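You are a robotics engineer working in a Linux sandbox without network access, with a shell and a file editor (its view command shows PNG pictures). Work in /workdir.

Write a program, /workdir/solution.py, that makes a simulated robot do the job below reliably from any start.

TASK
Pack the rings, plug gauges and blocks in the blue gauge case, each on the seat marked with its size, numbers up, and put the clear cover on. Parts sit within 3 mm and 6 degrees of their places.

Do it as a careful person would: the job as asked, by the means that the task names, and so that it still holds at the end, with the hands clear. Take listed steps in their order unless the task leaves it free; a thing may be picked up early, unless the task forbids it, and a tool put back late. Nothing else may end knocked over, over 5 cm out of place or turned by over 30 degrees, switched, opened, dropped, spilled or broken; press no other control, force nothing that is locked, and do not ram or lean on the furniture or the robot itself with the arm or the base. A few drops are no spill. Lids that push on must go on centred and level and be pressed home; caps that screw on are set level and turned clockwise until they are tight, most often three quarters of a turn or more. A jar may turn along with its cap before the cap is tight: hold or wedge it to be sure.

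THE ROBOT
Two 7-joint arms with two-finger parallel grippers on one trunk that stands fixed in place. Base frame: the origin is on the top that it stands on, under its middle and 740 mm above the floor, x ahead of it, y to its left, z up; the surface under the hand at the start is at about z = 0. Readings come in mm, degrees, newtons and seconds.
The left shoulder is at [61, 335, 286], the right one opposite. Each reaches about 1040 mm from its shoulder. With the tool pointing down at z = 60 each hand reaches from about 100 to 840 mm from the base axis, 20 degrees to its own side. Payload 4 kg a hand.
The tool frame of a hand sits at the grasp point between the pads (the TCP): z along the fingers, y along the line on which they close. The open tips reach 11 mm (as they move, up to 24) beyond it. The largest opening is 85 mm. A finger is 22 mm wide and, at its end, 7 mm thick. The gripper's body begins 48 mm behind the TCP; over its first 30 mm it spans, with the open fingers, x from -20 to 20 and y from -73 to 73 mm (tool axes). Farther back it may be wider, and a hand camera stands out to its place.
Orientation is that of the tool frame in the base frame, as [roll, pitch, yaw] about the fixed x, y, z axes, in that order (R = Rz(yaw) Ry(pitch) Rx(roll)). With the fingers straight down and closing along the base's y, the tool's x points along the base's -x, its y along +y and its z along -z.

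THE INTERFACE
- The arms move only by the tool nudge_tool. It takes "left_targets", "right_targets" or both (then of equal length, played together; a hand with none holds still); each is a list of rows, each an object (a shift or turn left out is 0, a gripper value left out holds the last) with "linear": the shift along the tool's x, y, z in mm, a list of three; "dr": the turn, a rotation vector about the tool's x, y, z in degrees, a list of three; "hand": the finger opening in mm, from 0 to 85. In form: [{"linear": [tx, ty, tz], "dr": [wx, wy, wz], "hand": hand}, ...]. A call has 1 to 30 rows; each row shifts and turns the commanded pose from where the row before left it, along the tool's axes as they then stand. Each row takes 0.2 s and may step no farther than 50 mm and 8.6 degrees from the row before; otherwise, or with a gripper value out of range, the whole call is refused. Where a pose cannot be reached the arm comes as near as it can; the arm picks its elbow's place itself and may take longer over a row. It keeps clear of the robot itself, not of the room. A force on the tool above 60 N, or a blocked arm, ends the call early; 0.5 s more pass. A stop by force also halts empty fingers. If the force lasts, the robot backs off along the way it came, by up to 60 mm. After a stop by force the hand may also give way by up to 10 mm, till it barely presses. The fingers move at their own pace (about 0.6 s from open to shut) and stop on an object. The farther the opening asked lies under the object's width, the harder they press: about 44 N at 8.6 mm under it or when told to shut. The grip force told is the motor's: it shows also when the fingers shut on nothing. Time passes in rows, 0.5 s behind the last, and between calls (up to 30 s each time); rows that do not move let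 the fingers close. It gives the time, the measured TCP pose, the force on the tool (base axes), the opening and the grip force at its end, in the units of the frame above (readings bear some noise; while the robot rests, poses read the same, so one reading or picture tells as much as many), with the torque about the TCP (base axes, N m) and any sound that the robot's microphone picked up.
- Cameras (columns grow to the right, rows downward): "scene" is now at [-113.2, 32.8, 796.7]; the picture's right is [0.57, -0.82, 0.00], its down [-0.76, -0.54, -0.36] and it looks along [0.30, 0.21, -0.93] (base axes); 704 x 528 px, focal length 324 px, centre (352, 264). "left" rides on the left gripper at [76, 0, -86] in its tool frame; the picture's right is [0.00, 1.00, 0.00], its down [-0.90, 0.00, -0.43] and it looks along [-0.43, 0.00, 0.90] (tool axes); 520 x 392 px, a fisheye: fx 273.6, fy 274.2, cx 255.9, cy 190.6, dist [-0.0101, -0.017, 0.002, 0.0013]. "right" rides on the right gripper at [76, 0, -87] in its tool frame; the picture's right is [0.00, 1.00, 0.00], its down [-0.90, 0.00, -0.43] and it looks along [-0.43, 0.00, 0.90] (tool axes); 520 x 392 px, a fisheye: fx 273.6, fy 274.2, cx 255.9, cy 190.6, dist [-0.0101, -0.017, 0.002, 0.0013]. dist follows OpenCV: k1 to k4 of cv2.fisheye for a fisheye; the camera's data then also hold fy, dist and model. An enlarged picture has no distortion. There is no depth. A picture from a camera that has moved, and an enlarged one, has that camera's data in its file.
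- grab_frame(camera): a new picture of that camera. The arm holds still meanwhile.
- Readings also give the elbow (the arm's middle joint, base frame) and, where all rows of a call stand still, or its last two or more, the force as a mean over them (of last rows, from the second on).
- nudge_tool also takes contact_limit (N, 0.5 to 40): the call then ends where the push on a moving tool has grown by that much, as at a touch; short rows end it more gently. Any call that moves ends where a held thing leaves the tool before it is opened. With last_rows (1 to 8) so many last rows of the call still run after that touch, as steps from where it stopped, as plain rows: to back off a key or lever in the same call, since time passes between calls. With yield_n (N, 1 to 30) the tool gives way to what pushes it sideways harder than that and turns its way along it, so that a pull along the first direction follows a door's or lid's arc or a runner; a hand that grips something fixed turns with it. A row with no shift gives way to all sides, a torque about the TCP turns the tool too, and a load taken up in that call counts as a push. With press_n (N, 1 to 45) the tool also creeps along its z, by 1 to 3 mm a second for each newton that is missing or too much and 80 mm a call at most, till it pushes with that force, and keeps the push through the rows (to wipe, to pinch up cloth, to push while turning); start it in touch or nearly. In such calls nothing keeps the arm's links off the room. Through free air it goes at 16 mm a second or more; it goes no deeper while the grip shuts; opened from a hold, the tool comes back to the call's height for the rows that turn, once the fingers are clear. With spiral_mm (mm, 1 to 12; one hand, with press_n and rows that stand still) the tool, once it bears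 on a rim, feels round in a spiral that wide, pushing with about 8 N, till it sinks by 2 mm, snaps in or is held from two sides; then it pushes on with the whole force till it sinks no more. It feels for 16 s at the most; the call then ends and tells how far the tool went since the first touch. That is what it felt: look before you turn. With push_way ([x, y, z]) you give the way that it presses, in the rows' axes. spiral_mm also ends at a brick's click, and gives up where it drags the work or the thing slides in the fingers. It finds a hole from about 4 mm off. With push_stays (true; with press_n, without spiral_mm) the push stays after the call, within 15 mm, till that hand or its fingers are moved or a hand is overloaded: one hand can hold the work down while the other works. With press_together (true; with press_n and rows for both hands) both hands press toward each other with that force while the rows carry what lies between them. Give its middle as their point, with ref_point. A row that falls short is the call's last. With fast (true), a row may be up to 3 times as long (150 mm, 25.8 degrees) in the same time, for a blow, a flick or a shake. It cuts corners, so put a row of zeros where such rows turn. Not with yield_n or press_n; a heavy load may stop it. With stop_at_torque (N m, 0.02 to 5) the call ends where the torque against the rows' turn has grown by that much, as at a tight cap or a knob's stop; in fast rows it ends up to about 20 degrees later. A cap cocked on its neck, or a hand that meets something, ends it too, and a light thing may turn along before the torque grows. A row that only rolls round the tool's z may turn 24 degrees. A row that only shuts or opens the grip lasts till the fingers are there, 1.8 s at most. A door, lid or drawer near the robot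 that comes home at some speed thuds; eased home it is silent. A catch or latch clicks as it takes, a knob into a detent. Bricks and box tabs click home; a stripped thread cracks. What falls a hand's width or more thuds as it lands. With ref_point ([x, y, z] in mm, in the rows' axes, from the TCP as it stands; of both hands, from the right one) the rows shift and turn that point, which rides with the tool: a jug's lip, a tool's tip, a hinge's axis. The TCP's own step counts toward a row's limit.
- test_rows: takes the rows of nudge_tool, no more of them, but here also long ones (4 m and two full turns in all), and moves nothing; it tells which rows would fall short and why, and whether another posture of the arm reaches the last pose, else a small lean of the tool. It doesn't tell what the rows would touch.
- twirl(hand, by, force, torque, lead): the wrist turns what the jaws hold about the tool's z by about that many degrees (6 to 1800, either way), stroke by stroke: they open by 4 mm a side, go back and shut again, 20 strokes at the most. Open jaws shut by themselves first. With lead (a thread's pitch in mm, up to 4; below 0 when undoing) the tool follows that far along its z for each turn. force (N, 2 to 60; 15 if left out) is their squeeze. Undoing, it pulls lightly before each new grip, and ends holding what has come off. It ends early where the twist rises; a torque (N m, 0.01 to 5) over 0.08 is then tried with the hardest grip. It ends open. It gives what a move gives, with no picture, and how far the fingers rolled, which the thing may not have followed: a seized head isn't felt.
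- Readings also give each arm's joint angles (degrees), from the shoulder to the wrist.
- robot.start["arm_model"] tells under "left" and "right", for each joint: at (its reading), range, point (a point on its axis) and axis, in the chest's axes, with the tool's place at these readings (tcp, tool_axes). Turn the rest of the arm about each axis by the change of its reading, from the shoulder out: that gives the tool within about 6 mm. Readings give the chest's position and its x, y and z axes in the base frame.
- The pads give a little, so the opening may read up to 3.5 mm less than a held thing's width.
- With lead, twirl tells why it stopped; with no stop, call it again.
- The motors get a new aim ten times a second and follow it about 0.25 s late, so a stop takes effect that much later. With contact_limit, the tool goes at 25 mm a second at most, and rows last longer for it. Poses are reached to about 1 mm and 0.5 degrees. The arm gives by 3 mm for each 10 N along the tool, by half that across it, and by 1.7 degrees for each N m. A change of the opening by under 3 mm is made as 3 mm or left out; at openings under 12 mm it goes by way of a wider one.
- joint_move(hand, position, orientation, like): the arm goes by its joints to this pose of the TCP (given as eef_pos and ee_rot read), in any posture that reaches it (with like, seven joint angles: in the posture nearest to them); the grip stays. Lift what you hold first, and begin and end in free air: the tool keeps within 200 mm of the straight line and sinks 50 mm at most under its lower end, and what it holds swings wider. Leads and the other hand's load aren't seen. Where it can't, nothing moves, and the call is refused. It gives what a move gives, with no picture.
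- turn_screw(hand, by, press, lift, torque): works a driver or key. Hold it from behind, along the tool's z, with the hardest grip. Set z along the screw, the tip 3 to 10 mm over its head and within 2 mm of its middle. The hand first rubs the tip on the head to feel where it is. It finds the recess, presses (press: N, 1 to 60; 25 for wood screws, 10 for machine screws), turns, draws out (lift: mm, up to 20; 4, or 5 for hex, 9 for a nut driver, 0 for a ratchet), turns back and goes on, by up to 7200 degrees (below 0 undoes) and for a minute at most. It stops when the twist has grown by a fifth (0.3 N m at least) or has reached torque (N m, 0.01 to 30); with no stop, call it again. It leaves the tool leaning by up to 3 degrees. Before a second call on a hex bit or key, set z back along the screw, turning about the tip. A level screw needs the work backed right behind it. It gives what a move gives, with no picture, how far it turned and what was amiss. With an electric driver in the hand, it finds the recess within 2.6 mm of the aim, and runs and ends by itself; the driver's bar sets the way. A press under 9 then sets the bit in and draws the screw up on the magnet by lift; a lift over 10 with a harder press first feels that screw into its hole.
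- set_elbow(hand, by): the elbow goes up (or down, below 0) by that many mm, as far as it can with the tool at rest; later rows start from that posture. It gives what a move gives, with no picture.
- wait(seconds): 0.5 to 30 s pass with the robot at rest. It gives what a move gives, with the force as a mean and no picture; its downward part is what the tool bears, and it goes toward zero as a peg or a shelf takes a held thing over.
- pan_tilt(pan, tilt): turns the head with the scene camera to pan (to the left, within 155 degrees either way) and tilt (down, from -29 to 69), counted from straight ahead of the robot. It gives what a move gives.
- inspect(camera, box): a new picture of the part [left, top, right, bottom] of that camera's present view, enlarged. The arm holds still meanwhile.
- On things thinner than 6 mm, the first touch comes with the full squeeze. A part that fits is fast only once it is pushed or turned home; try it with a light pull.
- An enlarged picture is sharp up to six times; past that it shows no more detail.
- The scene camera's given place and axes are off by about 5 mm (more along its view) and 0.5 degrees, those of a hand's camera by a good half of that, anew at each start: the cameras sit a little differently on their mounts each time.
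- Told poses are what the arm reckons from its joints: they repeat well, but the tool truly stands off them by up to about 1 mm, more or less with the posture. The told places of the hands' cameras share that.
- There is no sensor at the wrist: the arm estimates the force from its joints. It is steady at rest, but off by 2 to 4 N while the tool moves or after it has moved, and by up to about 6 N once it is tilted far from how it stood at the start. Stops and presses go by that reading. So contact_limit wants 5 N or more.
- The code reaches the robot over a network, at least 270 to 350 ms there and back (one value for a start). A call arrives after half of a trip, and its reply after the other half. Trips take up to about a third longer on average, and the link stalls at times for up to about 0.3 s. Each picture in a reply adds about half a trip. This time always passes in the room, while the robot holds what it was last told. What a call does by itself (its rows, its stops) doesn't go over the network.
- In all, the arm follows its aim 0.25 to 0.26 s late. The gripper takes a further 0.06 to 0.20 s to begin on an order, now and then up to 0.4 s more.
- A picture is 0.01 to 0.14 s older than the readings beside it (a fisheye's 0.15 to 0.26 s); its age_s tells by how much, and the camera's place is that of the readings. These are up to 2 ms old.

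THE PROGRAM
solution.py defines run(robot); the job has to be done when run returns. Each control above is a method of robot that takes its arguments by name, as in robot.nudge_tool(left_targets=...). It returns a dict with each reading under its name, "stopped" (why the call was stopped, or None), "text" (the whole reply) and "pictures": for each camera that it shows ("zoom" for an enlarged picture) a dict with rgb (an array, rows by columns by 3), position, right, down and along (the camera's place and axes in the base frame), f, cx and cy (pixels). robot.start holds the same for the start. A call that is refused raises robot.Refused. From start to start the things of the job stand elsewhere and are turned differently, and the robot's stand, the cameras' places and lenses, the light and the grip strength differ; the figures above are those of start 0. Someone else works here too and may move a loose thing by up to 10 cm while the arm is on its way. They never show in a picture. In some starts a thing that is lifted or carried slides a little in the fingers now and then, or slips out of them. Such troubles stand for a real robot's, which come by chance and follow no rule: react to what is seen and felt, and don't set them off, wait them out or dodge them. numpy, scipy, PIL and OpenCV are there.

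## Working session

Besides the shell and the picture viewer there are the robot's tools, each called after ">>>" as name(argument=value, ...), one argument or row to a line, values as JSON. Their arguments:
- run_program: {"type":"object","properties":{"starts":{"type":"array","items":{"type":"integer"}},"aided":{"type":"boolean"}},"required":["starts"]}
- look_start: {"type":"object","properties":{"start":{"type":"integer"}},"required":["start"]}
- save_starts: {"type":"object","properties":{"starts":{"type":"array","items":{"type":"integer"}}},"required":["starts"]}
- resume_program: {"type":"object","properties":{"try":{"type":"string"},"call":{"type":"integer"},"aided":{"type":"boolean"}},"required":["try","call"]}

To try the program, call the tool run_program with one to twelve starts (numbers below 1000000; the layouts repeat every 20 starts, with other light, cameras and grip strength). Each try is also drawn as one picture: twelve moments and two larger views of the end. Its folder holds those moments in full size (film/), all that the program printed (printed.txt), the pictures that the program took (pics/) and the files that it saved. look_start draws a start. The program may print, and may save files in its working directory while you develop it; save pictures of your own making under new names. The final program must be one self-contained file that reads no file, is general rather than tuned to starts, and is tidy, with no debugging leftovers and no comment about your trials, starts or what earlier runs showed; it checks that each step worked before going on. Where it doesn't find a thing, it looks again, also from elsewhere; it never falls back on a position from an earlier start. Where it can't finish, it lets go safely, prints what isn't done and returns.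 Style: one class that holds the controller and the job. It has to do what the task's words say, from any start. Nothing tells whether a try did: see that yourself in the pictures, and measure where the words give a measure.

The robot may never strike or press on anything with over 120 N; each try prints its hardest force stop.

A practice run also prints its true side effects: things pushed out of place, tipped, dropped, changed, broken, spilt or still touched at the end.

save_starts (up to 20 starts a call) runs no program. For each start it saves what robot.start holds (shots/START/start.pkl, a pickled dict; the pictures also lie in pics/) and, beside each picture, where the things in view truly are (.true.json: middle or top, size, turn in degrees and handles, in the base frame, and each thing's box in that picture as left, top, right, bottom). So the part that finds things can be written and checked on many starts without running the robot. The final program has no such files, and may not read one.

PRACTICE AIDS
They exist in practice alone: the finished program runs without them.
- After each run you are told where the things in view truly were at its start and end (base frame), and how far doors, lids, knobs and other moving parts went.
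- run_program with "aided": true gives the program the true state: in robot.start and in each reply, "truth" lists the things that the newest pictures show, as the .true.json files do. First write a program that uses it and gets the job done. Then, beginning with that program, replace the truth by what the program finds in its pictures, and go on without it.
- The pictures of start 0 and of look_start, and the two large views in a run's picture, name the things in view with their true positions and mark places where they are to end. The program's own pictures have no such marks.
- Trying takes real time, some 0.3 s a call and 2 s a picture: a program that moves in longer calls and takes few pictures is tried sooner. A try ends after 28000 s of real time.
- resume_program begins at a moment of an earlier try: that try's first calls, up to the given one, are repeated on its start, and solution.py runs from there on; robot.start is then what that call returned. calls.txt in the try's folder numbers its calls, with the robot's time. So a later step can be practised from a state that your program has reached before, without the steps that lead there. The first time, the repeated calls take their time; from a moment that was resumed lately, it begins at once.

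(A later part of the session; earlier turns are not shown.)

```bash
cd /workdir && cat dev/replay.py dev/pic.py; grep -nE "^\[(72[3-6]|46[6-9]) " runs/017_start23/dev.txt | cut -c1-170;  grep -E "^\[(20[1-9]) " runs/017_start23/dev.txt | cut -c1-170; grep -E "^\[(17[0-8]) " runs/017_start26/dev.txt | cut -c1-170; grep -E "^\[(40[5-9]|41[0-8]) " runs/017_start12/dev.txt | cut -c1-200
```

```text
"""replay(run, upto) -> job object driven by a logged run; fits are recorded in FITS as (call, views, result)"""
import glob,pickle,os,sys
SRC=''.join(open(f).read() for f in sorted(glob.glob('/workdir/src/p[1-5]_*.py')))
class End(BaseException): pass
def load(run, own=False):
    d=f'/workdir/runs/{run}'
    G={}
    exec(compile(open(d+'/solution.py').read() if own else SRC+open('/workdir/dev/tail.py').read(),'sol','exec'),G)
    import cv2
    log=pickle.load(open(d+'/log.pkl','rb'))
    files=sorted(f for f in glob.glob(d+'/pics/*.png') if not os.path.basename(f).startswith('000'))
    k=0
    for i,(n,a,r) in enumerate(log):
        if isinstance(r,str): continue
        for c,p in r['pictures'].items():
            if i==0: p['file']=f'{d}/pics/000_{c}.png'
            else: p['file']=files[k]; k+=1
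    class R:
        class Refused(Exception): pass
        def __init__(s): s.i=0; s.start=s.full(log[0][2]); s.upto=len(log)-1
        def full(s,r):
            r=dict(r); r['pictures']={c:{**p,'rgb':cv2.imread(p['file'])[...,::-1]} for c,p in r['pictures'].items()}; return r
        def __getattr__(s,name):
            def f(**a):
                s.i+=1
                if s.i>s.upto: raise End('end')
                if log[s.i][0]!=name: raise End(f'diverged at {s.i}: {name} vs {log[s.i][0]}')
                if isinstance(log[s.i][2],str): raise s.Refused(log[s.i][2])
                return s.full(log[s.i][2])
            return f
    return G,R(),log
def replay(run,upto=None,own=False,since=0):
    os.chdir('/tmp'); G,r,log=load(run,own)
    if upto: r.upto=upto
    fits=[]; fit0=G['fit']
    def fit(views,thing,*a,**k):
        out=fit0(views,thing,*a,**k)
        if r.i>=since: fits.append((r.i,views,thing,out,a,sys._getframe(1).f_code.co_name+'<'+sys._getframe(2).f_code.co_name))
        return out
    G['fit']=fit
    job=G['Dev'](r)
    try: job.run()
    except (End,ValueError) as e: print(e)
    G['fit']=fit0
    return G,job,fits,log
def show(G,view,res,zoom=3,size=130,k=0):
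    import numpy as np,cv2
    m=res.marks[k]; px=G['project'](view,G['apply'](res.pose,m[:,:3])); e=G['misses'](view,m,res.pose)
    allpx=G['silhouette'](view,res); c=(allpx.max(0)+allpx.min(0))/2
    if res.kind in('case','cover'): zoom,size,c=1,520,np.array([260,196])
    M=np.array([[zoom,0,zoom*(size/2-c[0])],[0,zoom,zoom*(size/2-c[1])]],float)
    img=cv2.warpAffine(np.clip(view.rgb,0,255).astype(np.uint8),M,(int(zoom*size),)*2,flags=cv2.INTER_CUBIC)
    for p,mm,ee in zip(px,m,e):
        a=M@np.r_[p,1]; b=M@np.r_[p-ee*mm[3:5],1]
        cv2.circle(img,tuple(np.int32(a)),1,(255,0,255) if mm[6] else (0,0,255),-1)
        if mm[6] and abs(ee)>0.8: cv2.line(img,tuple(np.int32(a)),tuple(np.int32(b)),(255,255,0),1)
    cv2.putText(img,f'{res.kind}{res.size} s{res.score:.2f} n{res.seen}',(4,14),0,0.5,(255,255,0),1)
    return img
def sheet(imgs,path='/workdir/pics/a.png',cols=4,size=390):
    import numpy as np,cv2
    imgs=[cv2.resize(i,(size,size*i.shape[0]//i.shape[1]),interpolation=cv2.INTER_AREA) for i in imgs]
    h=max(i.shape[0] for i in imgs)
    out=np.zeros((h*-(-len(imgs)//cols),size*min(cols,len(imgs)),3),np.uint8)
    for k,i in enumerate(imgs): out[k//cols*h:k//cols*h+i.shape[0],k%cols*size:k%cols*size+size]=i
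    cv2.imwrite(path,out[...,::-1])
"""pic.py RUN:call[:x0,y0,size] ... -> sheet of the pictures that those calls returned"""
import sys; from replay import *
import numpy as np,cv2
imgs=[]; logs={}
for a in sys.argv[1:]:
    run,call,*crop=a.split(':')
    if run not in logs: logs[run]=load(run,True)[2]
    log=logs[run]; i=int(call)
    while isinstance(log[i][2],str) or not log[i][2]['pictures']: i+=1
    c,p=list(log[i][2]['pictures'].items())[0]; im=cv2.imread(p['file'])[...,::-1]
    if crop: x,y,s=map(int,crop[0].split(',')); im=im[y:y+s*3//4,x:x+s]
    im=cv2.resize(im,(520,520*im.shape[0]//im.shape[1]),interpolation=cv2.INTER_CUBIC)[:400]
    cv2.putText(im,f'{run[4:]} {i} {c}',(4,16),0,0.6,(255,255,0),2); imgs.append(im)
sheet(imgs,cols=3,size=520)
197:[467 701s] lined up ring 30 right tilt 45>45 w56 to 0 cost 4.4 direct False [500. -20.  28.] TRUE-EST [7.0, -1.0, -1.0] tilt 90 (est 90.0) [ 22.  44.  42. 108. -73.  
198:[469 705s]   fit take ring s0.52 n90 labels 0 moved [0.0, 7.5, 1.2] r[3.3, -0.0, -0.0]
199:[469 705s] SETBACK the ring has moved
302:[724 1203s] lined up ring 30 right tilt 45>45 w56 to 0 cost 4.4 direct False [507.1 -19.6  28. ] TRUE-EST [-0.2, -1.4, -1.0] tilt 90 (est 90.0) [-29.  46. -38. 104. -
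303:[726 1206s]   fit take ring s0.46 n90 labels 0 moved [-0.0, -0.1, 1.9] r[-3.3, 0.0, -0.0]
304:[726 1206s] SETBACK the ring has moved
[201 298s] lined up plug 17 right tilt 30>60 w17 to 0 cost 6.8 direct False [326.  -42.4   8.5] TRUE-EST [-0.7, 0.9, 0.5] tilt 90 (est 90.0) [72. 44. -6. 78. 22. 83. 32.]
[203 304s]   fit take plug s0.92 n90 labels 0 moved [-0.0, -0.4, 2.0] r[-0.8, -0.0, -0.0]
[207 312s]   stopped: in row 4 (right hand): the held thing left the tool; the comma [293.5  22.   84.9]
[207 312s] SETBACK the plug slipped out of the fingers
[170 238s] lined up plug None right tilt 30>60 w17 to 0 cost 6.7 direct False [ 460.  -100.     8.5] TRUE-EST [-2.0, -1.0, -0.5] tilt 90 (est 90.0) [52. 56. -0. 51. 18. 9
[172 244s]   fit take plug s0.75 n90 labels 0 moved [-0.0, -1.7, 0.1] r[-0.7, 0.0, 0.0]
[176 252s]   stopped: in row 6 (right hand): the held thing left the tool; the comma [459.2 -16.9 105. ]
[176 252s] SETBACK the plug slipped out of the fingers
[405 651s] lined up plug 20 right tilt 15>15 w20 to 0 cost 4.0 direct True [501.1 -78.8   0. ] TRUE-EST [-0.1, 0.8, 0.0] tilt 0 (est 0.0) [ 22.  45.   2.  61. -10.  87. -34.]
[407 656s]   fit take plug s0.88 n90 labels 0 moved [0.4, -0.1, -0.0] r[-0.0, -0.0, -0.0]
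[414 669s]   held s0.82 n44 w20.0 d [0.2 0.1 0.7] [-0. -0.  0.] TRUE-EST [-0.2, -0.3, 0.3] tilt 0 (est 0.1)
[414 669s]   fit locate_case case s0.90 n59 labels 6 moved [0.1, -1.0, 0.4] r[0.0, -0.0, -0.1]
[417 674s]   TRUE SLIDE [-1.2  0.2 -2.5  5. ] w 19.7 [171.0, 331.0, 82.0] 5 145.0 tool [174. 330. 105.]
[417 674s] SETBACK the right hand did not get there (out of reach)
[418 675s] recovered ca(235,250) st(129,-15) ri25(-35,189) ri30(279,-12) ri20(302,-109) pl(2,287) co(291,541) pl17!(139,279,36 lean81)
```

```bash
cd /workdir && ls && wc -l src/*.py dev/*.py && cat dev/build.sh && cat src/p1_model.py
```

```text
__pycache__
dev
pics
runs
shots
solution.py
src
start0
   388 src/p1_model.py
   270 src/p2_vision.py
   220 src/p3_find.py
   108 src/p4_plan.py
   865 src/p5_job.py
    48 dev/base.py
    11 dev/calib0.py
    38 dev/calib1.py
    32 dev/calib2.py
     7 dev/calls.py
    26 dev/cam.py
    21 dev/col.py
    21 dev/collect.py
    32 dev/exp_drop.py
    11 dev/fits.py
    39 dev/lib.py
    12 dev/mont.py
    14 dev/pic.py
    65 dev/replay.py
    15 dev/samples.py
    15 dev/side.py
     8 dev/side2.py
    24 dev/slides.py
    47 dev/t_aim.py
    19 dev/t_big.py
    12 dev/t_cov.py
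    27 dev/t_held.py
    18 dev/t_hold.py
    11 dev/t_ik.py
    18 dev/t_odd.py
    23 dev/t_plan.py
    31 dev/t_rescue.py
    16 dev/t_scene.py
    38 dev/t_sight.py
   192 dev/tail.py
  2742 total
#!/bin/bash
cd /workdir
if [ "$1" = final ]; then cat src/p[1-5]_*.py > solution.py; else cat src/p[1-5]_*.py dev/tail.py > solution.py; fi
python3 -m py_compile solution.py && wc -l solution.py
"""Pack a gauge set into its case and put the clear cover on.

The head camera gives a rough map of the table. Every grasp and insertion is then aimed with the
hand's own camera, by fitting the outlines of the known shapes to its pictures. A planner picks
the arm, the grip and the lean of the hand, so that the hand clears the robot and all other things.
Lengths are in mm, angles in degrees, poses are 4 x 4 matrices in the base frame.
"""
from functools import lru_cache
from itertools import islice, product
from types import SimpleNamespace as Record

import cv2
import numpy as np
from numpy.linalg import inv, norm
from scipy.ndimage import gaussian_filter1d, map_coordinates
from scipy.optimize import least_squares
from scipy.spatial.transform import Rotation

HANDS = ("left", "right")
SIDE = {"left": 1, "right": -1}
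WORK_AREA = (-190, 740, 760)  # least x, greatest x, greatest |y|

# The gauge set. A thing's frame lies in the middle of its foot, with z toward its number.
PARTS = ("block", "plug", "ring")
FAMILIES = (("case",), ("stand", "block"), ("ring", "cover"), ("plug",))  # kinds that share a colour
COUNT = {"case": 1, "cover": 1, "stand": 1, "block": 2, "plug": 4, "ring": 3}
HEIGHT = {"plug": 62, "ring": 16, "block": 20, "stand": 22, "cover": 102}
RING_OUTSIDE = {20: 45, 25: 50, 30: 56}
BASE_TOP, INSERT_TOP, POST_TOP, LABEL_TOP = 16, 36, 48, 36.4
SEATS = {  # in the case's frame: where the part's foot comes to rest
    ("block", 40): (-55, 15, 29), ("block", 55): (45, 15, 29),
    ("plug", 12): (-78, 68, 20), ("plug", 14): (-26, 68, 20),
    ("plug", 17): (26, 68, 20), ("plug", 20): (78, 68, 20),
    ("ring", 20): (-74.1, -45, 36), ("ring", 25): (-5.3, -45, 36), ("ring", 30): (68.6, -45, 36),
}
LABELS = {  # in the case's frame: the centre of each seat's white marking, and its half length
    ("block", 40): (-54.9, -1.9, 7), ("block", 55): (44.6, -1.8, 7),
    ("plug", 12): (-79.0, 48.5, 12), ("plug", 14): (-26.8, 48.4, 12),
    ("plug", 17): (24.3, 48.6, 12), ("plug", 20): (77.3, 48.5, 12),
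    ("ring", 20): (-74.6, -80.5, 13), ("ring", 25): (-5.8, -80.6, 13), ("ring", 30): (68.3, -80.6, 13),
}
TABLE_COLOUR = np.float32([143, 175, 154])  # the table's green where grey things look grey
GRIP_LINE = {  # the height that the pads' middle line passes, and the least height of the fingertips
    "plug": (46, 31), "ring": (16, 1.8), "block": (20, 8.8), "cover": (102, 79)}
ENGAGEMENT = {"plug": 16, "ring": 12, "block": 7, "cover": 20}  # how far a thing sinks into its seat
STAND_OFF, CLOSE_BY = 150, 45  # the hand looks at a thing from these distances before it grips
HOVER = 80  # and from this height above a seat
PATCH_AREA = {"plug": (70, 1400), "ring": (500, 5000), "block": (250, 3000), "cover": (450, 4500),
              "stand": (3000, 22000), "case": (9000, 90000)}  # square mm, as a camera sees them
LEAST_SCORE = {"plug": 0.72, "ring": 0.78, "block": 0.78, "cover": 0.55, "stand": 0.82, "case": 0.75}
LEAST_MARKS = {"plug": 58, "ring": 66, "block": 70, "cover": 105, "stand": 55, "case": 62}
UNSURE = ("glimpsed", "suspect")  # the states of things that have to be measured before they are touched
LOCKED = 1e-3  # the spread of a freedom that a fit must leave alone


# ---------------------------------------------------------------- poses and solids

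def changed(record, **fields):
    return Record(**{**vars(record), **fields})


def among(record, records):
    return any(record is other for other in records)


def shift(x=0.0, y=0.0, z=0.0):
    pose = np.eye(4)
    pose[:3, 3] = x, y, z
    return pose


def screw(values):
    """The pose given by a shift and a rotation vector."""
    pose = shift(*values[:3])
    pose[:3, :3] = cv2.Rodrigues(np.radians(np.asarray(values[3:], float)))[0]
    return pose


def turn(x=0.0, y=0.0, z=0.0):
    return screw([0, 0, 0, x, y, z])


def rotation_vector(pose):
    return Rotation.from_matrix(pose[..., :3, :3]).as_rotvec(degrees=True)


def apart(a, b):
    """The distance and the angle between two poses."""
    return norm(a[:3, 3] - b[:3, 3]), norm(rotation_vector(inv(a) @ b))


def steps_along(start, poses, distance, angle):
    """The way from start through the poses, in steps no longer than that distance and angle."""
    steps = []
    for goal in poses:
        way, spin = goal[:3, 3] - start[:3, 3], rotation_vector(inv(start) @ goal)
        count = int(max(norm(way) / distance, norm(spin) / angle)) + 1
        steps += [shift(*way * k / count) @ start @ turn(*spin * k / count) for k in range(1, count + 1)]
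        start = goal
    return steps


def rows_of(start, poses, opening=None):
    moves = [inv(a) @ b for a, b in zip([start] + poses, poses)]
    grip = {} if opening is None else {"hand": float(opening)}
    return [{"linear": move[:3, 3].tolist(), "dr": rotation_vector(move).tolist(), **grip} for move in moves]


def apply(pose, points):
    return np.asarray(points, float) @ np.swapaxes(pose[..., :3, :3], -1, -2) + pose[..., None, :3, 3]


def point_of(pose, x=0.0, y=0.0, z=0.0):
    return (pose @ [x, y, z, 1])[:3]


def unit(vectors):
    return vectors / (norm(vectors, axis=-1, keepdims=True) + 1e-12)


def heading(pose):
    return np.degrees(np.arctan2(pose[1, 0], pose[0, 0]))


def lean(pose):
    """The angle between a pose's z and straight up."""
    return np.degrees(np.arccos(np.clip(pose[..., 2, 2], -1, 1)))


def pointing_down(yaw, tilt):
    """A tool that points down, tilted about the line on which its fingers close."""
    return turn(z=yaw) @ turn(y=180 + tilt)


def box(x0, x1, y0, y1, z0, z1):
    low, high = np.array([x0, y0, z0], float), np.array([x1, y1, z1], float)
    return Record(pose=shift(*(low + high) / 2), half=abs(high - low) / 2, round=False)


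def cylinder(radius, z0, z1, x=0, y=0):
    return Record(pose=shift(x, y, (z0 + z1) / 2), half=np.array([radius, radius, abs(z1 - z0) / 2]), round=True)


def rod(a, b, radius):
    a, b = np.asarray(a, float), np.asarray(b, float)
    pose = shift(*(a + b) / 2)
    pose[:3, :3] = Rotation.align_vectors([b - a], [[0, 0, 1]])[0].as_matrix()
    return Record(pose=pose, half=np.array([radius, radius, norm(b - a) / 2]), round=True)


def placed(pose, solids, grow=0.0):
    return [Record(pose=pose @ s.pose, half=s.half + grow, round=s.round) for s in solids]


def circle(radius, z, count=36):
    angles = np.arange(count) * 2 * np.pi / count
    return np.c_[radius * np.cos(angles), radius * np.sin(angles), np.full(count, z)]


def rectangle(x, y, z):
    return np.array([[x, y, z], [-x, y, z], [-x, -y, z], [x, -y, z]], float)


def surface(solids):
    """Points spread over the solids' surfaces, closer together on the slim ones."""
    points = []
    for s in solids:
        spacing = np.clip(1.3 * s.half.min(), 8, 18)
        steps = [np.linspace(-h, h, int(np.ceil(2 * h / spacing)) + 1) for h in s.half]
        if s.round:
            local = np.vstack([circle(s.half[0], z, int(2 * np.pi * s.half[0] / spacing) + 3) for z in steps[2]])
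        else:
            local = np.stack(np.meshgrid(*steps), -1).reshape(-1, 3)
            local = local[(abs(local) >= s.half - 1e-6).any(1)]
        points.append(apply(s.pose, local))
    return np.vstack(points)


def clearance(points, solids, most=60.0):
    """The distance of each point from the nearest solid: below 0 inside it, and no more than most."""
    flat = points.reshape(-1, 3)
    gaps = np.full(len(flat), most)
    low, high = flat.min(0), flat.max(0)
    for s in solids:
        centre, span = s.pose[:3, 3], abs(s.pose[:3, :3]) @ s.half + most
        if (centre - span > high).any() or (centre + span < low).any():
            continue
        near = np.flatnonzero((abs(flat - centre) < span).all(1))
        local = abs((flat[near] - centre) @ s.pose[:3, :3])
        if s.round:
            local[:, 0], local[:, 1] = np.hypot(local[:, 0], local[:, 1]), -1e6
        local -= s.half
        gaps[near] = np.minimum(gaps[near], norm(np.maximum(local, 0), axis=1) + np.minimum(local.max(1), 0))
    return gaps.reshape(points.shape[:-1])


def hidden(eye, points, solids):
    """Which of the points have one of the solids between them and the eye."""
    result = np.zeros(len(points), bool)
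    for s in solids:
        start = (eye - s.pose[:3, 3]) @ s.pose[:3, :3]
        way = (points - eye) @ s.pose[:3, :3] + 1e-9
        a, b = (-s.half - start) / way, (s.half - start) / way
        enter, leave = np.minimum(a, b).max(1), np.maximum(a, b).min(1)
        if s.round:
            square = (way[:, :2] ** 2).sum(1)
            middle = -(way[:, :2] @ start[:2]) / square
            spread = middle ** 2 - (start[:2] @ start[:2] - s.half[0] ** 2) / square
            root = np.sqrt(np.maximum(spread, 0))
            enter, leave = np.maximum(enter, middle - root), np.minimum(leave, middle + root)
        result |= np.maximum(enter, 0) < np.minimum(leave, 1)
    return result


# ---------------------------------------------------------------- the shapes of the things

def in_work_area(points):
    return (points[:, 0] > WORK_AREA[0]) & (points[:, 0] < WORK_AREA[1]) & (abs(points[:, 1]) < WORK_AREA[2])


def grip_width(kind, size):
    return {"plug": max(17, size or 0), "ring": RING_OUTSIDE.get(size), "block": 20, "cover": 18}[kind]


@lru_cache(maxsize=None)
def solids_of(kind, size=None):
    if kind == "plug":
        return [cylinder((size or 17) / 2, 0, 26), cylinder(grip_width(kind, size) / 2, 26, 62)]
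    if kind == "ring":
        return [cylinder(RING_OUTSIDE[size] / 2, 0, 16)]
    if kind == "block":
        return [box(-size / 2, size / 2, -10, 10, 0, 20)]
    if kind == "stand":
        return [box(-105, 105, -25, 25, 0, 22)]
    if kind == "cover":
        return [box(-114.5, 114.5, -94.5, 94.5, 0, 76), box(-35, 35, -9, 9, 76, 102)]
    posts = [cylinder(size / 2, 0, POST_TOP, x, y) for (part, size), (x, y, _) in SEATS.items() if part == "ring"]
    return [box(-118, 118, -98, 98, 0, BASE_TOP), box(-109, 109, -89, 89, 0, INSERT_TOP)] + posts


@lru_cache(maxsize=None)
def corners_of(kind, size=None):
    if kind == "plug":
        radius = grip_width(kind, size) / 2
        return np.vstack([circle(radius - inset, z) for inset, z in ((0, 28.4), (0, 61.5), (0.5, 62))])
    if kind == "ring":
        radius = RING_OUTSIDE[size] / 2
        return np.vstack([circle(radius - inset, z) for inset, z in ((0.7, 0), (0, 0.7), (0, 15.3), (0.7, 16))])
    if kind == "block":
        return np.vstack([rectangle(size / 2, 10, z) for z in (0, 20)])
    if kind == "stand":
        return rectangle(105, 25, 22)
    if kind == "cover":
        return np.vstack([rectangle(32, 6, 102)] + [rectangle(x, y, z) for x, y in ((32, 9), (35, 6)) for z in (77, 99)])
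    return np.vstack([rectangle(109, 89, BASE_TOP), rectangle(109, 89, INSERT_TOP)])


def outline_of(thing):
    """The corners of the convex piece of a thing that stands out by its colour; of a block, the face that is up."""
    corners, up = corners_of(thing.kind, thing.size), thing.pose[2, :3]
    if thing.kind == "block":
        axis = abs(up).argmax()
        return corners[(corners[:, axis] - corners[:, axis].mean()) * up[axis] > 0]
    return corners


def middle_of(thing):
    return apply(thing.pose, outline_of(thing)).mean(0)


def skin_of(thing):
    """Points spread over a thing, in its own frame."""
    return surface(solids_of(thing.kind, thing.size))


def bottom_of(thing):
    return apply(thing.pose, np.vstack([skin_of(thing), outline_of(thing)]))[:, 2].min()


def stands_on_table(thing):
    return lean(thing.pose) < 1 and thing.pose[2, 3] < 5


def new_thing(kind, size, pose, state="loose"):
    """A thing is "loose" (upright on the table), "glimpsed" (a mere patch of its colour), "suspect" (it may not
    lie as noted), "measured" (its pose is known from several sides, however it lies) or "packed"."""
    return Record(kind=kind, size=size, pose=pose, state=state, doubt=20, setbacks=0)


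def turnovers(thing):
    """The poses in which a part has the same outline but its number elsewhere, the most upright first."""
    centre = shift(z=corners_of(thing.kind, thing.size)[:, 2].max() - {"plug": 16.8, "ring": 8, "block": 10}[thing.kind])
    angles = range(0, 360, 90 if thing.kind == "block" else 180)
    return sorted((thing.pose @ centre @ turn(x=angle) @ inv(centre) for angle in angles), key=lean)


def fingertip(opening):
    """How far the fingertips reach beyond the TCP."""
    return 56 * np.sqrt(1 - (opening / 112 - 0.108) ** 2) - 31.7


def finger_solids(opening):
    tip, y = fingertip(opening), opening / 2
    solids = [box(-20, 20, -44, 44, -100, -48)]
    for s in (1, -1):
        solids += [box(-11, 11, s * y, s * (y + 7), tip - 38, tip),
                   box(-11, 11, s * (y + 7), s * (y + 14), tip - 38, tip - 6),
                   box(-15, 15, s * y, s * (y + 31), tip - 58, tip - 38),
                   box(-19, 19, s * 0.4 * y, s * (58 + 0.35 * y), -92, tip - 58)]
    return solids


@lru_cache(maxsize=None)
def finger_points(opening):
    return surface(finger_solids(opening))


WRIST = [cylinder(39, -190, -95), box(66, 101, -17, 17, -116, -82), box(35, 75, -8, 8, -126, -102),
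         box(-54, -20, -18, 18, -121, -82), box(20, 82, -48, 48, -185, -138)]
TRUNK = [cylinder(51, 0, 48), cylinder(38, 48, 84), box(-118, 79, -28, 28, 82, 104),
         rod((0, 0, 100), (-185, 0, 860), 24), cylinder(48, 0, 340, 60, 330), cylinder(48, 0, 340, 60, -330)]
WRIST_POINTS = surface(WRIST)
TABLE = box(-400, 1200, -1200, 1200, -100, 0)


# ---------------------------------------------------------------- the arms' kinematics

def arm_of(start, hand):
    model, chest = start["arm_model"][hand], np.array(start["chest position"])
    tool = shift(*chest + model["tcp"])
    tool[:3, :3] = Rotation.from_matrix(np.transpose(model["tool_axes"])).as_matrix()
    return Record(at=np.array(model["at"]), range=np.array(model["range"]), points=chest + model["point"],
                  axes=unit(np.array(model["axis"])), tool=tool)


def forward(arm, joints):
    """For rows of joint angles: the tool's poses, and the joints' points and axes."""
    angles = np.radians(joints - arm.at)
    chain = np.tile(np.eye(4), (len(joints), 1, 1))
    points, axes = np.empty((len(joints), 7, 3)), np.empty((len(joints), 7, 3))
    for j, (point, axis) in enumerate(zip(arm.points, arm.axes)):
        points[:, j], axes[:, j] = chain[:, :3, :3] @ point + chain[:, :3, 3], chain[:, :3, :3] @ axis
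        cross = np.cross(np.eye(3), axis)
        step = np.tile(np.eye(4), (len(joints), 1, 1))
        sine, cosine = np.sin(angles[:, j, None, None]), np.cos(angles[:, j, None, None])
        step[:, :3, :3] += sine * cross + (1 - cosine) * (cross @ cross)
        step[:, :3, 3] = point - step[:, :3, :3] @ point
        chain = chain @ step
    return chain @ arm.tool, points, axes


def inverse(arm, tools, joints, rounds):
    """Joint angles near the given ones that reach the tool poses, and whether they do."""
    for _ in range(rounds):
        now, points, axes = forward(arm, joints)
        twist = np.radians(rotation_vector(tools[:, :3, :3] @ now[:, :3, :3].transpose(0, 2, 1)))
        error = np.c_[(tools[:, :3, 3] - now[:, :3, 3]) / 300, twist]
        rates = np.concatenate([np.cross(axes, now[:, None, :3, 3] - points) / 300, axes], 2)
        step = rates @ np.linalg.solve(rates.transpose(0, 2, 1) @ rates + 2e-3 * np.eye(6), error[..., None])
        step = np.degrees(step[..., 0])
        joints = joints + step / np.maximum(1, abs(step).max(1, keepdims=True) / 25)
    return joints, norm(error, axis=1) < 0.01


def posture(arm, tools, swivel):
    """Elbow-up joint angles for the tool poses, with the elbow swung aside by about swivel."""
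    wrist = apply(tools, [[0, 0, -310]])[:, 0] - arm.points[0]
    joints = np.tile([0.0, 25, swivel, 95, 0, 60, 0], (len(tools), 1))
    joints[:, 0] = arm.axes[0, 2] * np.degrees(np.arctan2(wrist[:, 1], wrist[:, 0])) + swivel
    now, _, axes = forward(arm, joints)
    joints[:, 6] = (rotation_vector(tools[:, :3, :3] @ now[:, :3, :3].transpose(0, 2, 1)) * axes[:, 6]).sum(1)
    joints, reached = inverse(arm, tools, joints, 12)
    return (joints + 180) % 360 - 180, reached


def strain(arm, joints):
    """A cost for joints near their ends, a stretched elbow or a straight wrist; infinite past them."""
    room = np.minimum(joints - arm.range[:, 0], arm.range[:, 1] - joints)
    room[:, 3] = np.minimum(3 * (arm.range[3, 1] - joints[:, 3]), joints[:, 3] - 12)
    room[:, 5] = np.minimum(2 * room[:, 5], joints[:, 5])
    return np.where(room.min(1) < 7, np.inf, (np.maximum(0, 1 - room / 35) ** 2).sum(1) * 3)


def links(arm, joints):
    """Rods that stand for an arm from its shoulder to its hand."""
    (tool,), (points,), (axes,) = forward(arm, np.array([joints], float))
    return [rod(points[1] - 75 * axes[1], points[1] + 75 * axes[1], 52), rod(points[1], points[3], 75),
            rod(points[3], points[5], 55), rod(points[5], point_of(tool, z=-50), 45)]
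```

```bash
cd /workdir && cat src/p2_vision.py
```

```text
# ---------------------------------------------------------------- pictures

def view_of(picture, mount, gain):
    """A picture with its camera's model, and with colours balanced on the table (or else by gain)."""
    rgb = picture["rgb"].astype(np.float32)
    some = rgb[::4, ::4].reshape(-1, 3)
    table = some[(some[:, 1] ** 2 > 1.2 * some[:, 0] * some[:, 2]) & (some.min(1) > 45) & (some.argmax(1) > 0)]
    if len(table) > 0.08 * len(some):
        gain = TABLE_COLOUR / np.median(table, 0)
    pose = shift(*picture["position"])
    pose[:3, :3] = Rotation.from_matrix(np.c_[picture["right"], picture["down"], picture["along"]]).as_matrix()
    return Record(rgb=rgb * gain, gain=gain, told=pose, pose=pose @ mount, dist=picture.get("dist"),
                  focal=np.array([picture["f"], picture.get("fy", picture["f"])]),
                  centre=np.array([picture["cx"], picture["cy"]]) - 0.6, tones={},
                  fingers=[], screens=[], lookalikes=[])


def project(view, points):
    x, y, z = ((points - view.pose[:3, 3]) @ view.pose[:3, :3]).T
    if view.dist is None:
        scale = 1 / np.maximum(z, 1e-3)
    else:
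        radius = np.hypot(x, y) + 1e-9
        angle = np.minimum(np.arctan2(radius, z), 1.4)
        scale = angle * np.polyval([*view.dist[::-1], 1], angle ** 2) / radius
    return np.c_[x * scale, y * scale] * view.focal + view.centre


def on_level(view, pixels, z):
    """The points at height z that the pixels show."""
    flat = (np.atleast_2d(pixels) - view.centre) / view.focal
    rays = np.c_[flat, np.ones(len(flat))]
    if view.dist is not None:
        angle = radius = norm(flat, axis=1) + 1e-9
        for _ in range(4):
            angle = radius / np.polyval([*view.dist[::-1], 1], angle ** 2)
        rays = np.c_[flat * (np.sin(angle) / radius)[:, None], np.cos(angle)]
    rays = rays @ view.pose[:3, :3].T
    return view.pose[:3, 3] + rays * ((z - view.pose[2, 3]) / np.minimum(rays[:, 2], -1e-3))[:, None]


def in_frame(view, pixels, margin=3):
    inside = ((pixels > margin) & (pixels < np.array(view.rgb.shape[1::-1]) - 1 - margin)).all(1)
    if view.dist is not None:
        inside &= norm((pixels - view.centre) / view.focal, axis=1) < 0.97
    return inside


def pixel_size(view, point):
    return norm(point - view.pose[:3, 3]) / view.focal[0]


def sample(image, pixels):
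    return map_coordinates(image, [pixels[..., 1], pixels[..., 0]], order=1, mode="nearest")


def tone(view, name):
    """A picture of one value in which a kind of thing is brighter than what lies round it."""
    if name not in view.tones:
        red, green, blue = cv2.split(view.rgb)
        image = {"red": lambda: red - np.maximum(green, 45), "grey": lambda: red - 0.8 * green,
                 "blue": lambda: blue - green, "dark": lambda: 0.75 * red - np.maximum(green, blue),
                 "pale": lambda: np.minimum(red, blue), "print": lambda: np.minimum(red, green)}[name]()
        view.tones[name] = cv2.GaussianBlur(image, (0, 0), 0.6)
    return view.tones[name]


def colour_mask(view, kind):
    red, green, blue = cv2.split(cv2.GaussianBlur(view.rgb, (0, 0), 0.7))
    brightest = np.maximum(np.maximum(red, green), blue)
    if kind == "table":
        return (red < 0.92 * green) & (red > 0.65 * green) & (blue < 0.95 * green)
    if kind == "plug":
        return (red > 1.4 * green) & (green < 1.25 * blue + 6) & (red > 45)
    if kind == "case":
        return (blue > 1.2 * green) & (blue > 1.5 * red)
    if kind in ("ring", "cover"):
        return (brightest < np.where(red > 0.89 * green, 112, 66)) & (blue < 1.25 * red + 4) & (red < 1.25 * blue + 4)
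    return (red > 0.915 * green) & (red < 1.15 * green) & (abs(blue - green) < 0.13 * green) & (green > 85)


def patch(view, pose, half_x, half_y, step, name):
    """A tone on the pose's xy plane round its origin, and the plane's coordinates of those values."""
    x, y = np.meshgrid(np.arange(-half_x, half_x + 1e-6, step), np.arange(-half_y, half_y + 1e-6, step))
    pixels = project(view, apply(pose, np.c_[x.ravel(), y.ravel(), np.zeros(x.size)]))
    return sample(tone(view, name), pixels).reshape(x.shape), x, y


def inkiness(view, thing):
    """How strongly print shows on the face of a ring or block where its number belongs."""
    face = thing.pose @ shift(z=HEIGHT[thing.kind])
    if unit(view.pose[:3, 3] - face[:3, 3]) @ face[:3, 2] < 0.25:
        return 0.0
    if thing.kind == "ring":
        radius = RING_OUTSIDE[thing.size] / 2
        values, x, y = patch(view, face, radius, radius, 0.5, "print")
        within = (np.hypot(x, y) > thing.size / 2 + 2) & (np.hypot(x, y) < radius - 2)
    else:
        values, x, y = patch(view, face, 14, 7.5, 0.5, "print")
        within = (abs(x) < 9) & (abs(y) < 6)
    within &= in_sight(view, apply(face, np.c_[x.ravel(), y.ravel(), np.zeros(x.size)]), grow=1).reshape(x.shape)
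    ground = cv2.morphologyEx(values, cv2.MORPH_OPEN if thing.kind == "ring" else cv2.MORPH_CLOSE, np.ones((11, 11)))
    strokes = np.sort((abs(values - ground) / (np.maximum(values, ground) + 25) * within).ravel())
    return strokes[-100:].mean()


def glyphs(view, pose, half_x, half_y, radius=np.inf):
    """White print round the pose's origin, brought to a standard size and turn; None if there is none."""
    values, x, y = patch(view, pose, half_x, half_y, half_x / 80, "print")
    within = np.hypot(x, y) < radius
    ground, peak = np.percentile(values[within], [30, 97])
    if peak - ground < 30:
        return None
    ink = np.clip((values - ground) / (peak - ground) - 0.25, 0, 0.6) * within
    spots = np.argwhere(ink > 0)[:, ::-1]
    weights = ink[ink > 0]
    spreads, axes = np.linalg.eigh(np.cov(spots.T, aweights=weights))
    along = axes[:, 1]
    u, v = np.meshgrid(np.linspace(-2.1, 2.1, 72), np.linspace(-2.3, 2.3, 28))
    grid = (np.average(spots, 0, weights) + u[..., None] * along * np.sqrt(spreads[1])
            + v[..., None] * [-along[1], along[0]] * np.sqrt(spreads[0]))
    text = cv2.GaussianBlur(sample(ink, grid), (0, 0), 1.2)
    return (text - text.mean()) / norm(text - text.mean())


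# ---------------------------------------------------------------- fitting shapes to pictures
# A mark is a row: a point of the thing (3), a direction in the picture (2), how far along that
# direction the point was seen (1) and a weight (1), which is 0 if it was sought and not found.

def seek(view, image, points, pixels, normals, reach, least, ridge=0.0):
    """Marks where the image falls off along the normals, or where it has a ridge of that half width."""
    wing = max(1.5, 2 * np.max(ridge))
    steps = np.arange(-np.ceil(reach + wing), np.ceil(reach + wing) + 0.1, 0.5)

    def line(offset):
        along = steps + np.reshape(offset, (-1, 1))
        return sample(image, pixels[:, None] + along[..., None] * normals[:, None])

    if np.any(ridge):
        strength = gaussian_filter1d(line(0) - np.maximum(line(-2 * ridge), line(2 * ridge)), 1.5, axis=1)
    else:
        strength = line(-1.2) - line(1.2)
    peaks = (strength >= np.roll(strength, 1, 1)) & (strength >= np.roll(strength, -1, 1)) & (abs(steps) <= reach)
    liking = np.where(peaks, np.minimum(strength, 4 * least) + 0.1 * strength, 0) * np.exp(-(steps / reach) ** 2)
    rows, best = np.arange(len(points)), liking.argmax(1).clip(1, len(steps) - 2)
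    before, top, after = (strength[rows, best + k] for k in (-1, 0, 1))
    found = steps[best] + 0.25 * np.clip((after - before) / np.maximum(2 * top - before - after, 1e-6), -1, 1)
    return np.c_[points, normals, (pixels * normals).sum(1) + found, (top > least) & peaks[rows, best]]


def in_sight(view, points, grow=0.0, margin=3):
    """Which of the points the view shows, with its own fingers taken as so much thicker."""
    screens = placed(np.eye(4), view.fingers, grow) + view.screens
    return in_frame(view, project(view, points), margin) & ~hidden(view.pose[:3, 3], points, screens)


def seen_against(view, points, solids):
    eye = view.pose[:3, 3]
    return hidden(eye, eye + 4 * (points - eye), placed(np.eye(4), solids, 1.5))


def outline_marks(view, thing, pose, reach):
    """Marks along the silhouette of the thing's outline."""
    corners = outline_of(thing)
    rays = unit(apply(pose, corners) - view.pose[:3, 3])
    ahead = unit(rays.mean(0))
    right = unit(np.cross(view.pose[:3, 1], ahead))
    flat = rays @ np.c_[right, np.cross(ahead, right)] / np.maximum(rays @ ahead, 0.02)[:, None]
    order = cv2.convexHull(np.float32(flat * 1000), returnPoints=False).ravel()
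    loop = corners[np.r_[order, order[0]]]
    length = np.r_[0, np.cumsum(norm(np.diff(loop, axis=0), axis=1))]
    stations = (np.arange(90) + 0.5) * length[-1] / 90
    points, onward = (np.stack([np.interp(stations + d, length, axis) for axis in loop.T], 1) for d in (0, 0.05))
    world = apply(pose, points)
    bright = (thing.kind == "plug") & (abs(points[:, 2] - 45) > 16.4)  # a plug's ends stand out even against the fingers
    shown = in_sight(view, world, -1) & (bright | ~seen_against(view, world, view.fingers))
    shown &= ~seen_against(view, world, view.lookalikes)
    if thing.kind == "ring" and pose[2, 3] < 70 and pixel_size(view, pose[:3, 3]) < 0.55:
        shown &= points[:, 2] > 8  # held just over the case, a ring's wall mirrors its blue
    points, onward = points[shown], onward[shown]
    pixels = project(view, apply(pose, points))
    tangents = unit(project(view, apply(pose, onward)) - pixels)
    name, least = {"plug": ("red", 14), "ring": ("dark", 7), "cover": ("dark", 7), "case": ("blue", 12),
                   "stand": ("pale", 10), "block": ("grey", 4)}[thing.kind]
    return seek(view, tone(view, name), points, pixels, tangents[:, ::-1] * [1, -1], reach, least)


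def rim_marks(view, pose, reach):
    """Marks along the pale band round the cover's foot."""
    corners = rectangle(112.9, 92.9, 4.5)
    shares = np.linspace(0.06, 0.94, 24)[:, None]
    points = np.vstack([a + shares * (b - a) for a, b in zip(corners, np.roll(corners, 1, 0))])
    ways = np.repeat(unit(np.roll(corners, 1, 0) - corners), len(shares), 0)
    shown = in_sight(view, apply(pose, points), grow=4)
    points, ways = points[shown], ways[shown]
    if not len(points):
        return np.zeros((0, 7))
    world = apply(pose, points)
    pixels = project(view, world)
    normals = unit(project(view, apply(pose, points + ways)) - pixels)[:, ::-1] * [1, -1]
    half_width = np.maximum(1, 2.2 * view.focal[0] / norm(world - view.pose[:3, 3], axis=1))
    return seek(view, tone(view, "pale"), points, pixels, normals, reach, 4, half_width)


def label_marks(view, pose):
    """Two marks for the centre of each seat's marking that is wholly in sight."""
    marks = []
    for x, y, half in LABELS.values():
        label = pose @ shift(x, y, LABEL_TOP)
        border = np.vstack([rectangle(half + 1, 6, 0), rectangle(half / 2, 6, 0), rectangle(0, 6, 0)])
        if not in_sight(view, apply(label, border), grow=1.5).all() or pixel_size(view, point_of(label)) > 1.3:
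            continue
        for _ in range(3):
            values, u, v = patch(view, label, half + 2.5, 7, 0.25, "print")
            ink = np.clip(values - np.percentile(values, 25) - 15, 0, None) + 1e-6
            label = label @ shift(np.average(u, weights=ink), np.average(v, weights=ink))
        spread = np.sqrt(np.average(u ** 2, weights=ink)) / half
        edge = np.r_[ink[0], ink[-1], ink[:, 0], ink[:, -1]].max() / ink.max()
        if ink.max() > 50 and edge < 0.25 and 0.44 < spread < 0.6:
            column, row = project(view, point_of(label)[None])[0]
            marks += [[x, y, LABEL_TOP, 1, 0, column, 8], [x, y, LABEL_TOP, 0, 1, row, 8]]
    return np.reshape(marks, (-1, 7))


def marks_of(view, thing, pose, reach):
    marks = outline_marks(view, thing, pose, reach)
    if thing.kind == "cover" and abs(pose[2, 3] - BASE_TOP) > 5:  # once it is on, the insert hides its rim
        marks[:, 6] *= 0.1
        return np.vstack([marks, rim_marks(view, pose, reach)])
    if thing.kind == "case" and reach * pixel_size(view, pose[:3, 3]) < 3.5:
        return np.vstack([marks, label_marks(view, pose)])
    return marks


def misses(view, marks, pose):
    return (project(view, apply(pose, marks[:, :3])) * marks[:, 3:5]).sum(1) - marks[:, 5]


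def fit(views, thing, spread, reach, axes=np.eye(4)):
    """The thing moved so that it matches the views, with the share of its marks that agree as its score.

    spread tells how far it may shift along and turn about the given axes, and reach how far off it may be."""
    middle = middle_of(thing)
    pivot = shift(*middle)
    pivot[:3, :3] = axes[:3, :3]
    start, prior, change = inv(pivot) @ thing.pose, 1 / np.square(spread), np.zeros(6)
    sizes = [pixel_size(view, middle) for view in views]

    def errors(values):
        pose = pivot @ screw(values) @ start
        return np.concatenate([misses(view, m, pose) for view, m in zip(views, marks)])

    for share in (1, 0.6, 0.3, 0.15, 0):
        reaches = [max(2.5, share * reach / size) for size in sizes]
        marks = [marks_of(view, thing, pivot @ screw(change) @ start, r) for view, r in zip(views, reaches)]
        weights = np.concatenate([m[:, 6] for m in marks])
        soft = np.concatenate([np.full(len(m), r / 4) for m, r in zip(marks, reaches)])
        error = errors(change)
        rates = np.stack([(errors(change + 0.01 * step) - error) / 0.01 for step in np.eye(6)], 1)
        for _ in range(4):
            weighted = rates.T * weights / (1 + (error / soft) ** 2)
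            step = np.linalg.solve(weighted @ rates + np.diag(prior), weighted @ error + prior * change)
            change, error = change - step, error - rates @ step
    slack = max(0.35, 0.006 * np.ptp(outline_of(thing)))
    tolerance = np.concatenate([np.full(len(m), max(0.8, slack / size)) for m, size in zip(marks, sizes)])
    agreeing = (weights > 0) / (1 + (error / tolerance) ** 4)
    return changed(thing, pose=pivot @ screw(change) @ start, marks=marks, seen=len(error),
                   score=agreeing.sum() / max(len(error), 25))
```

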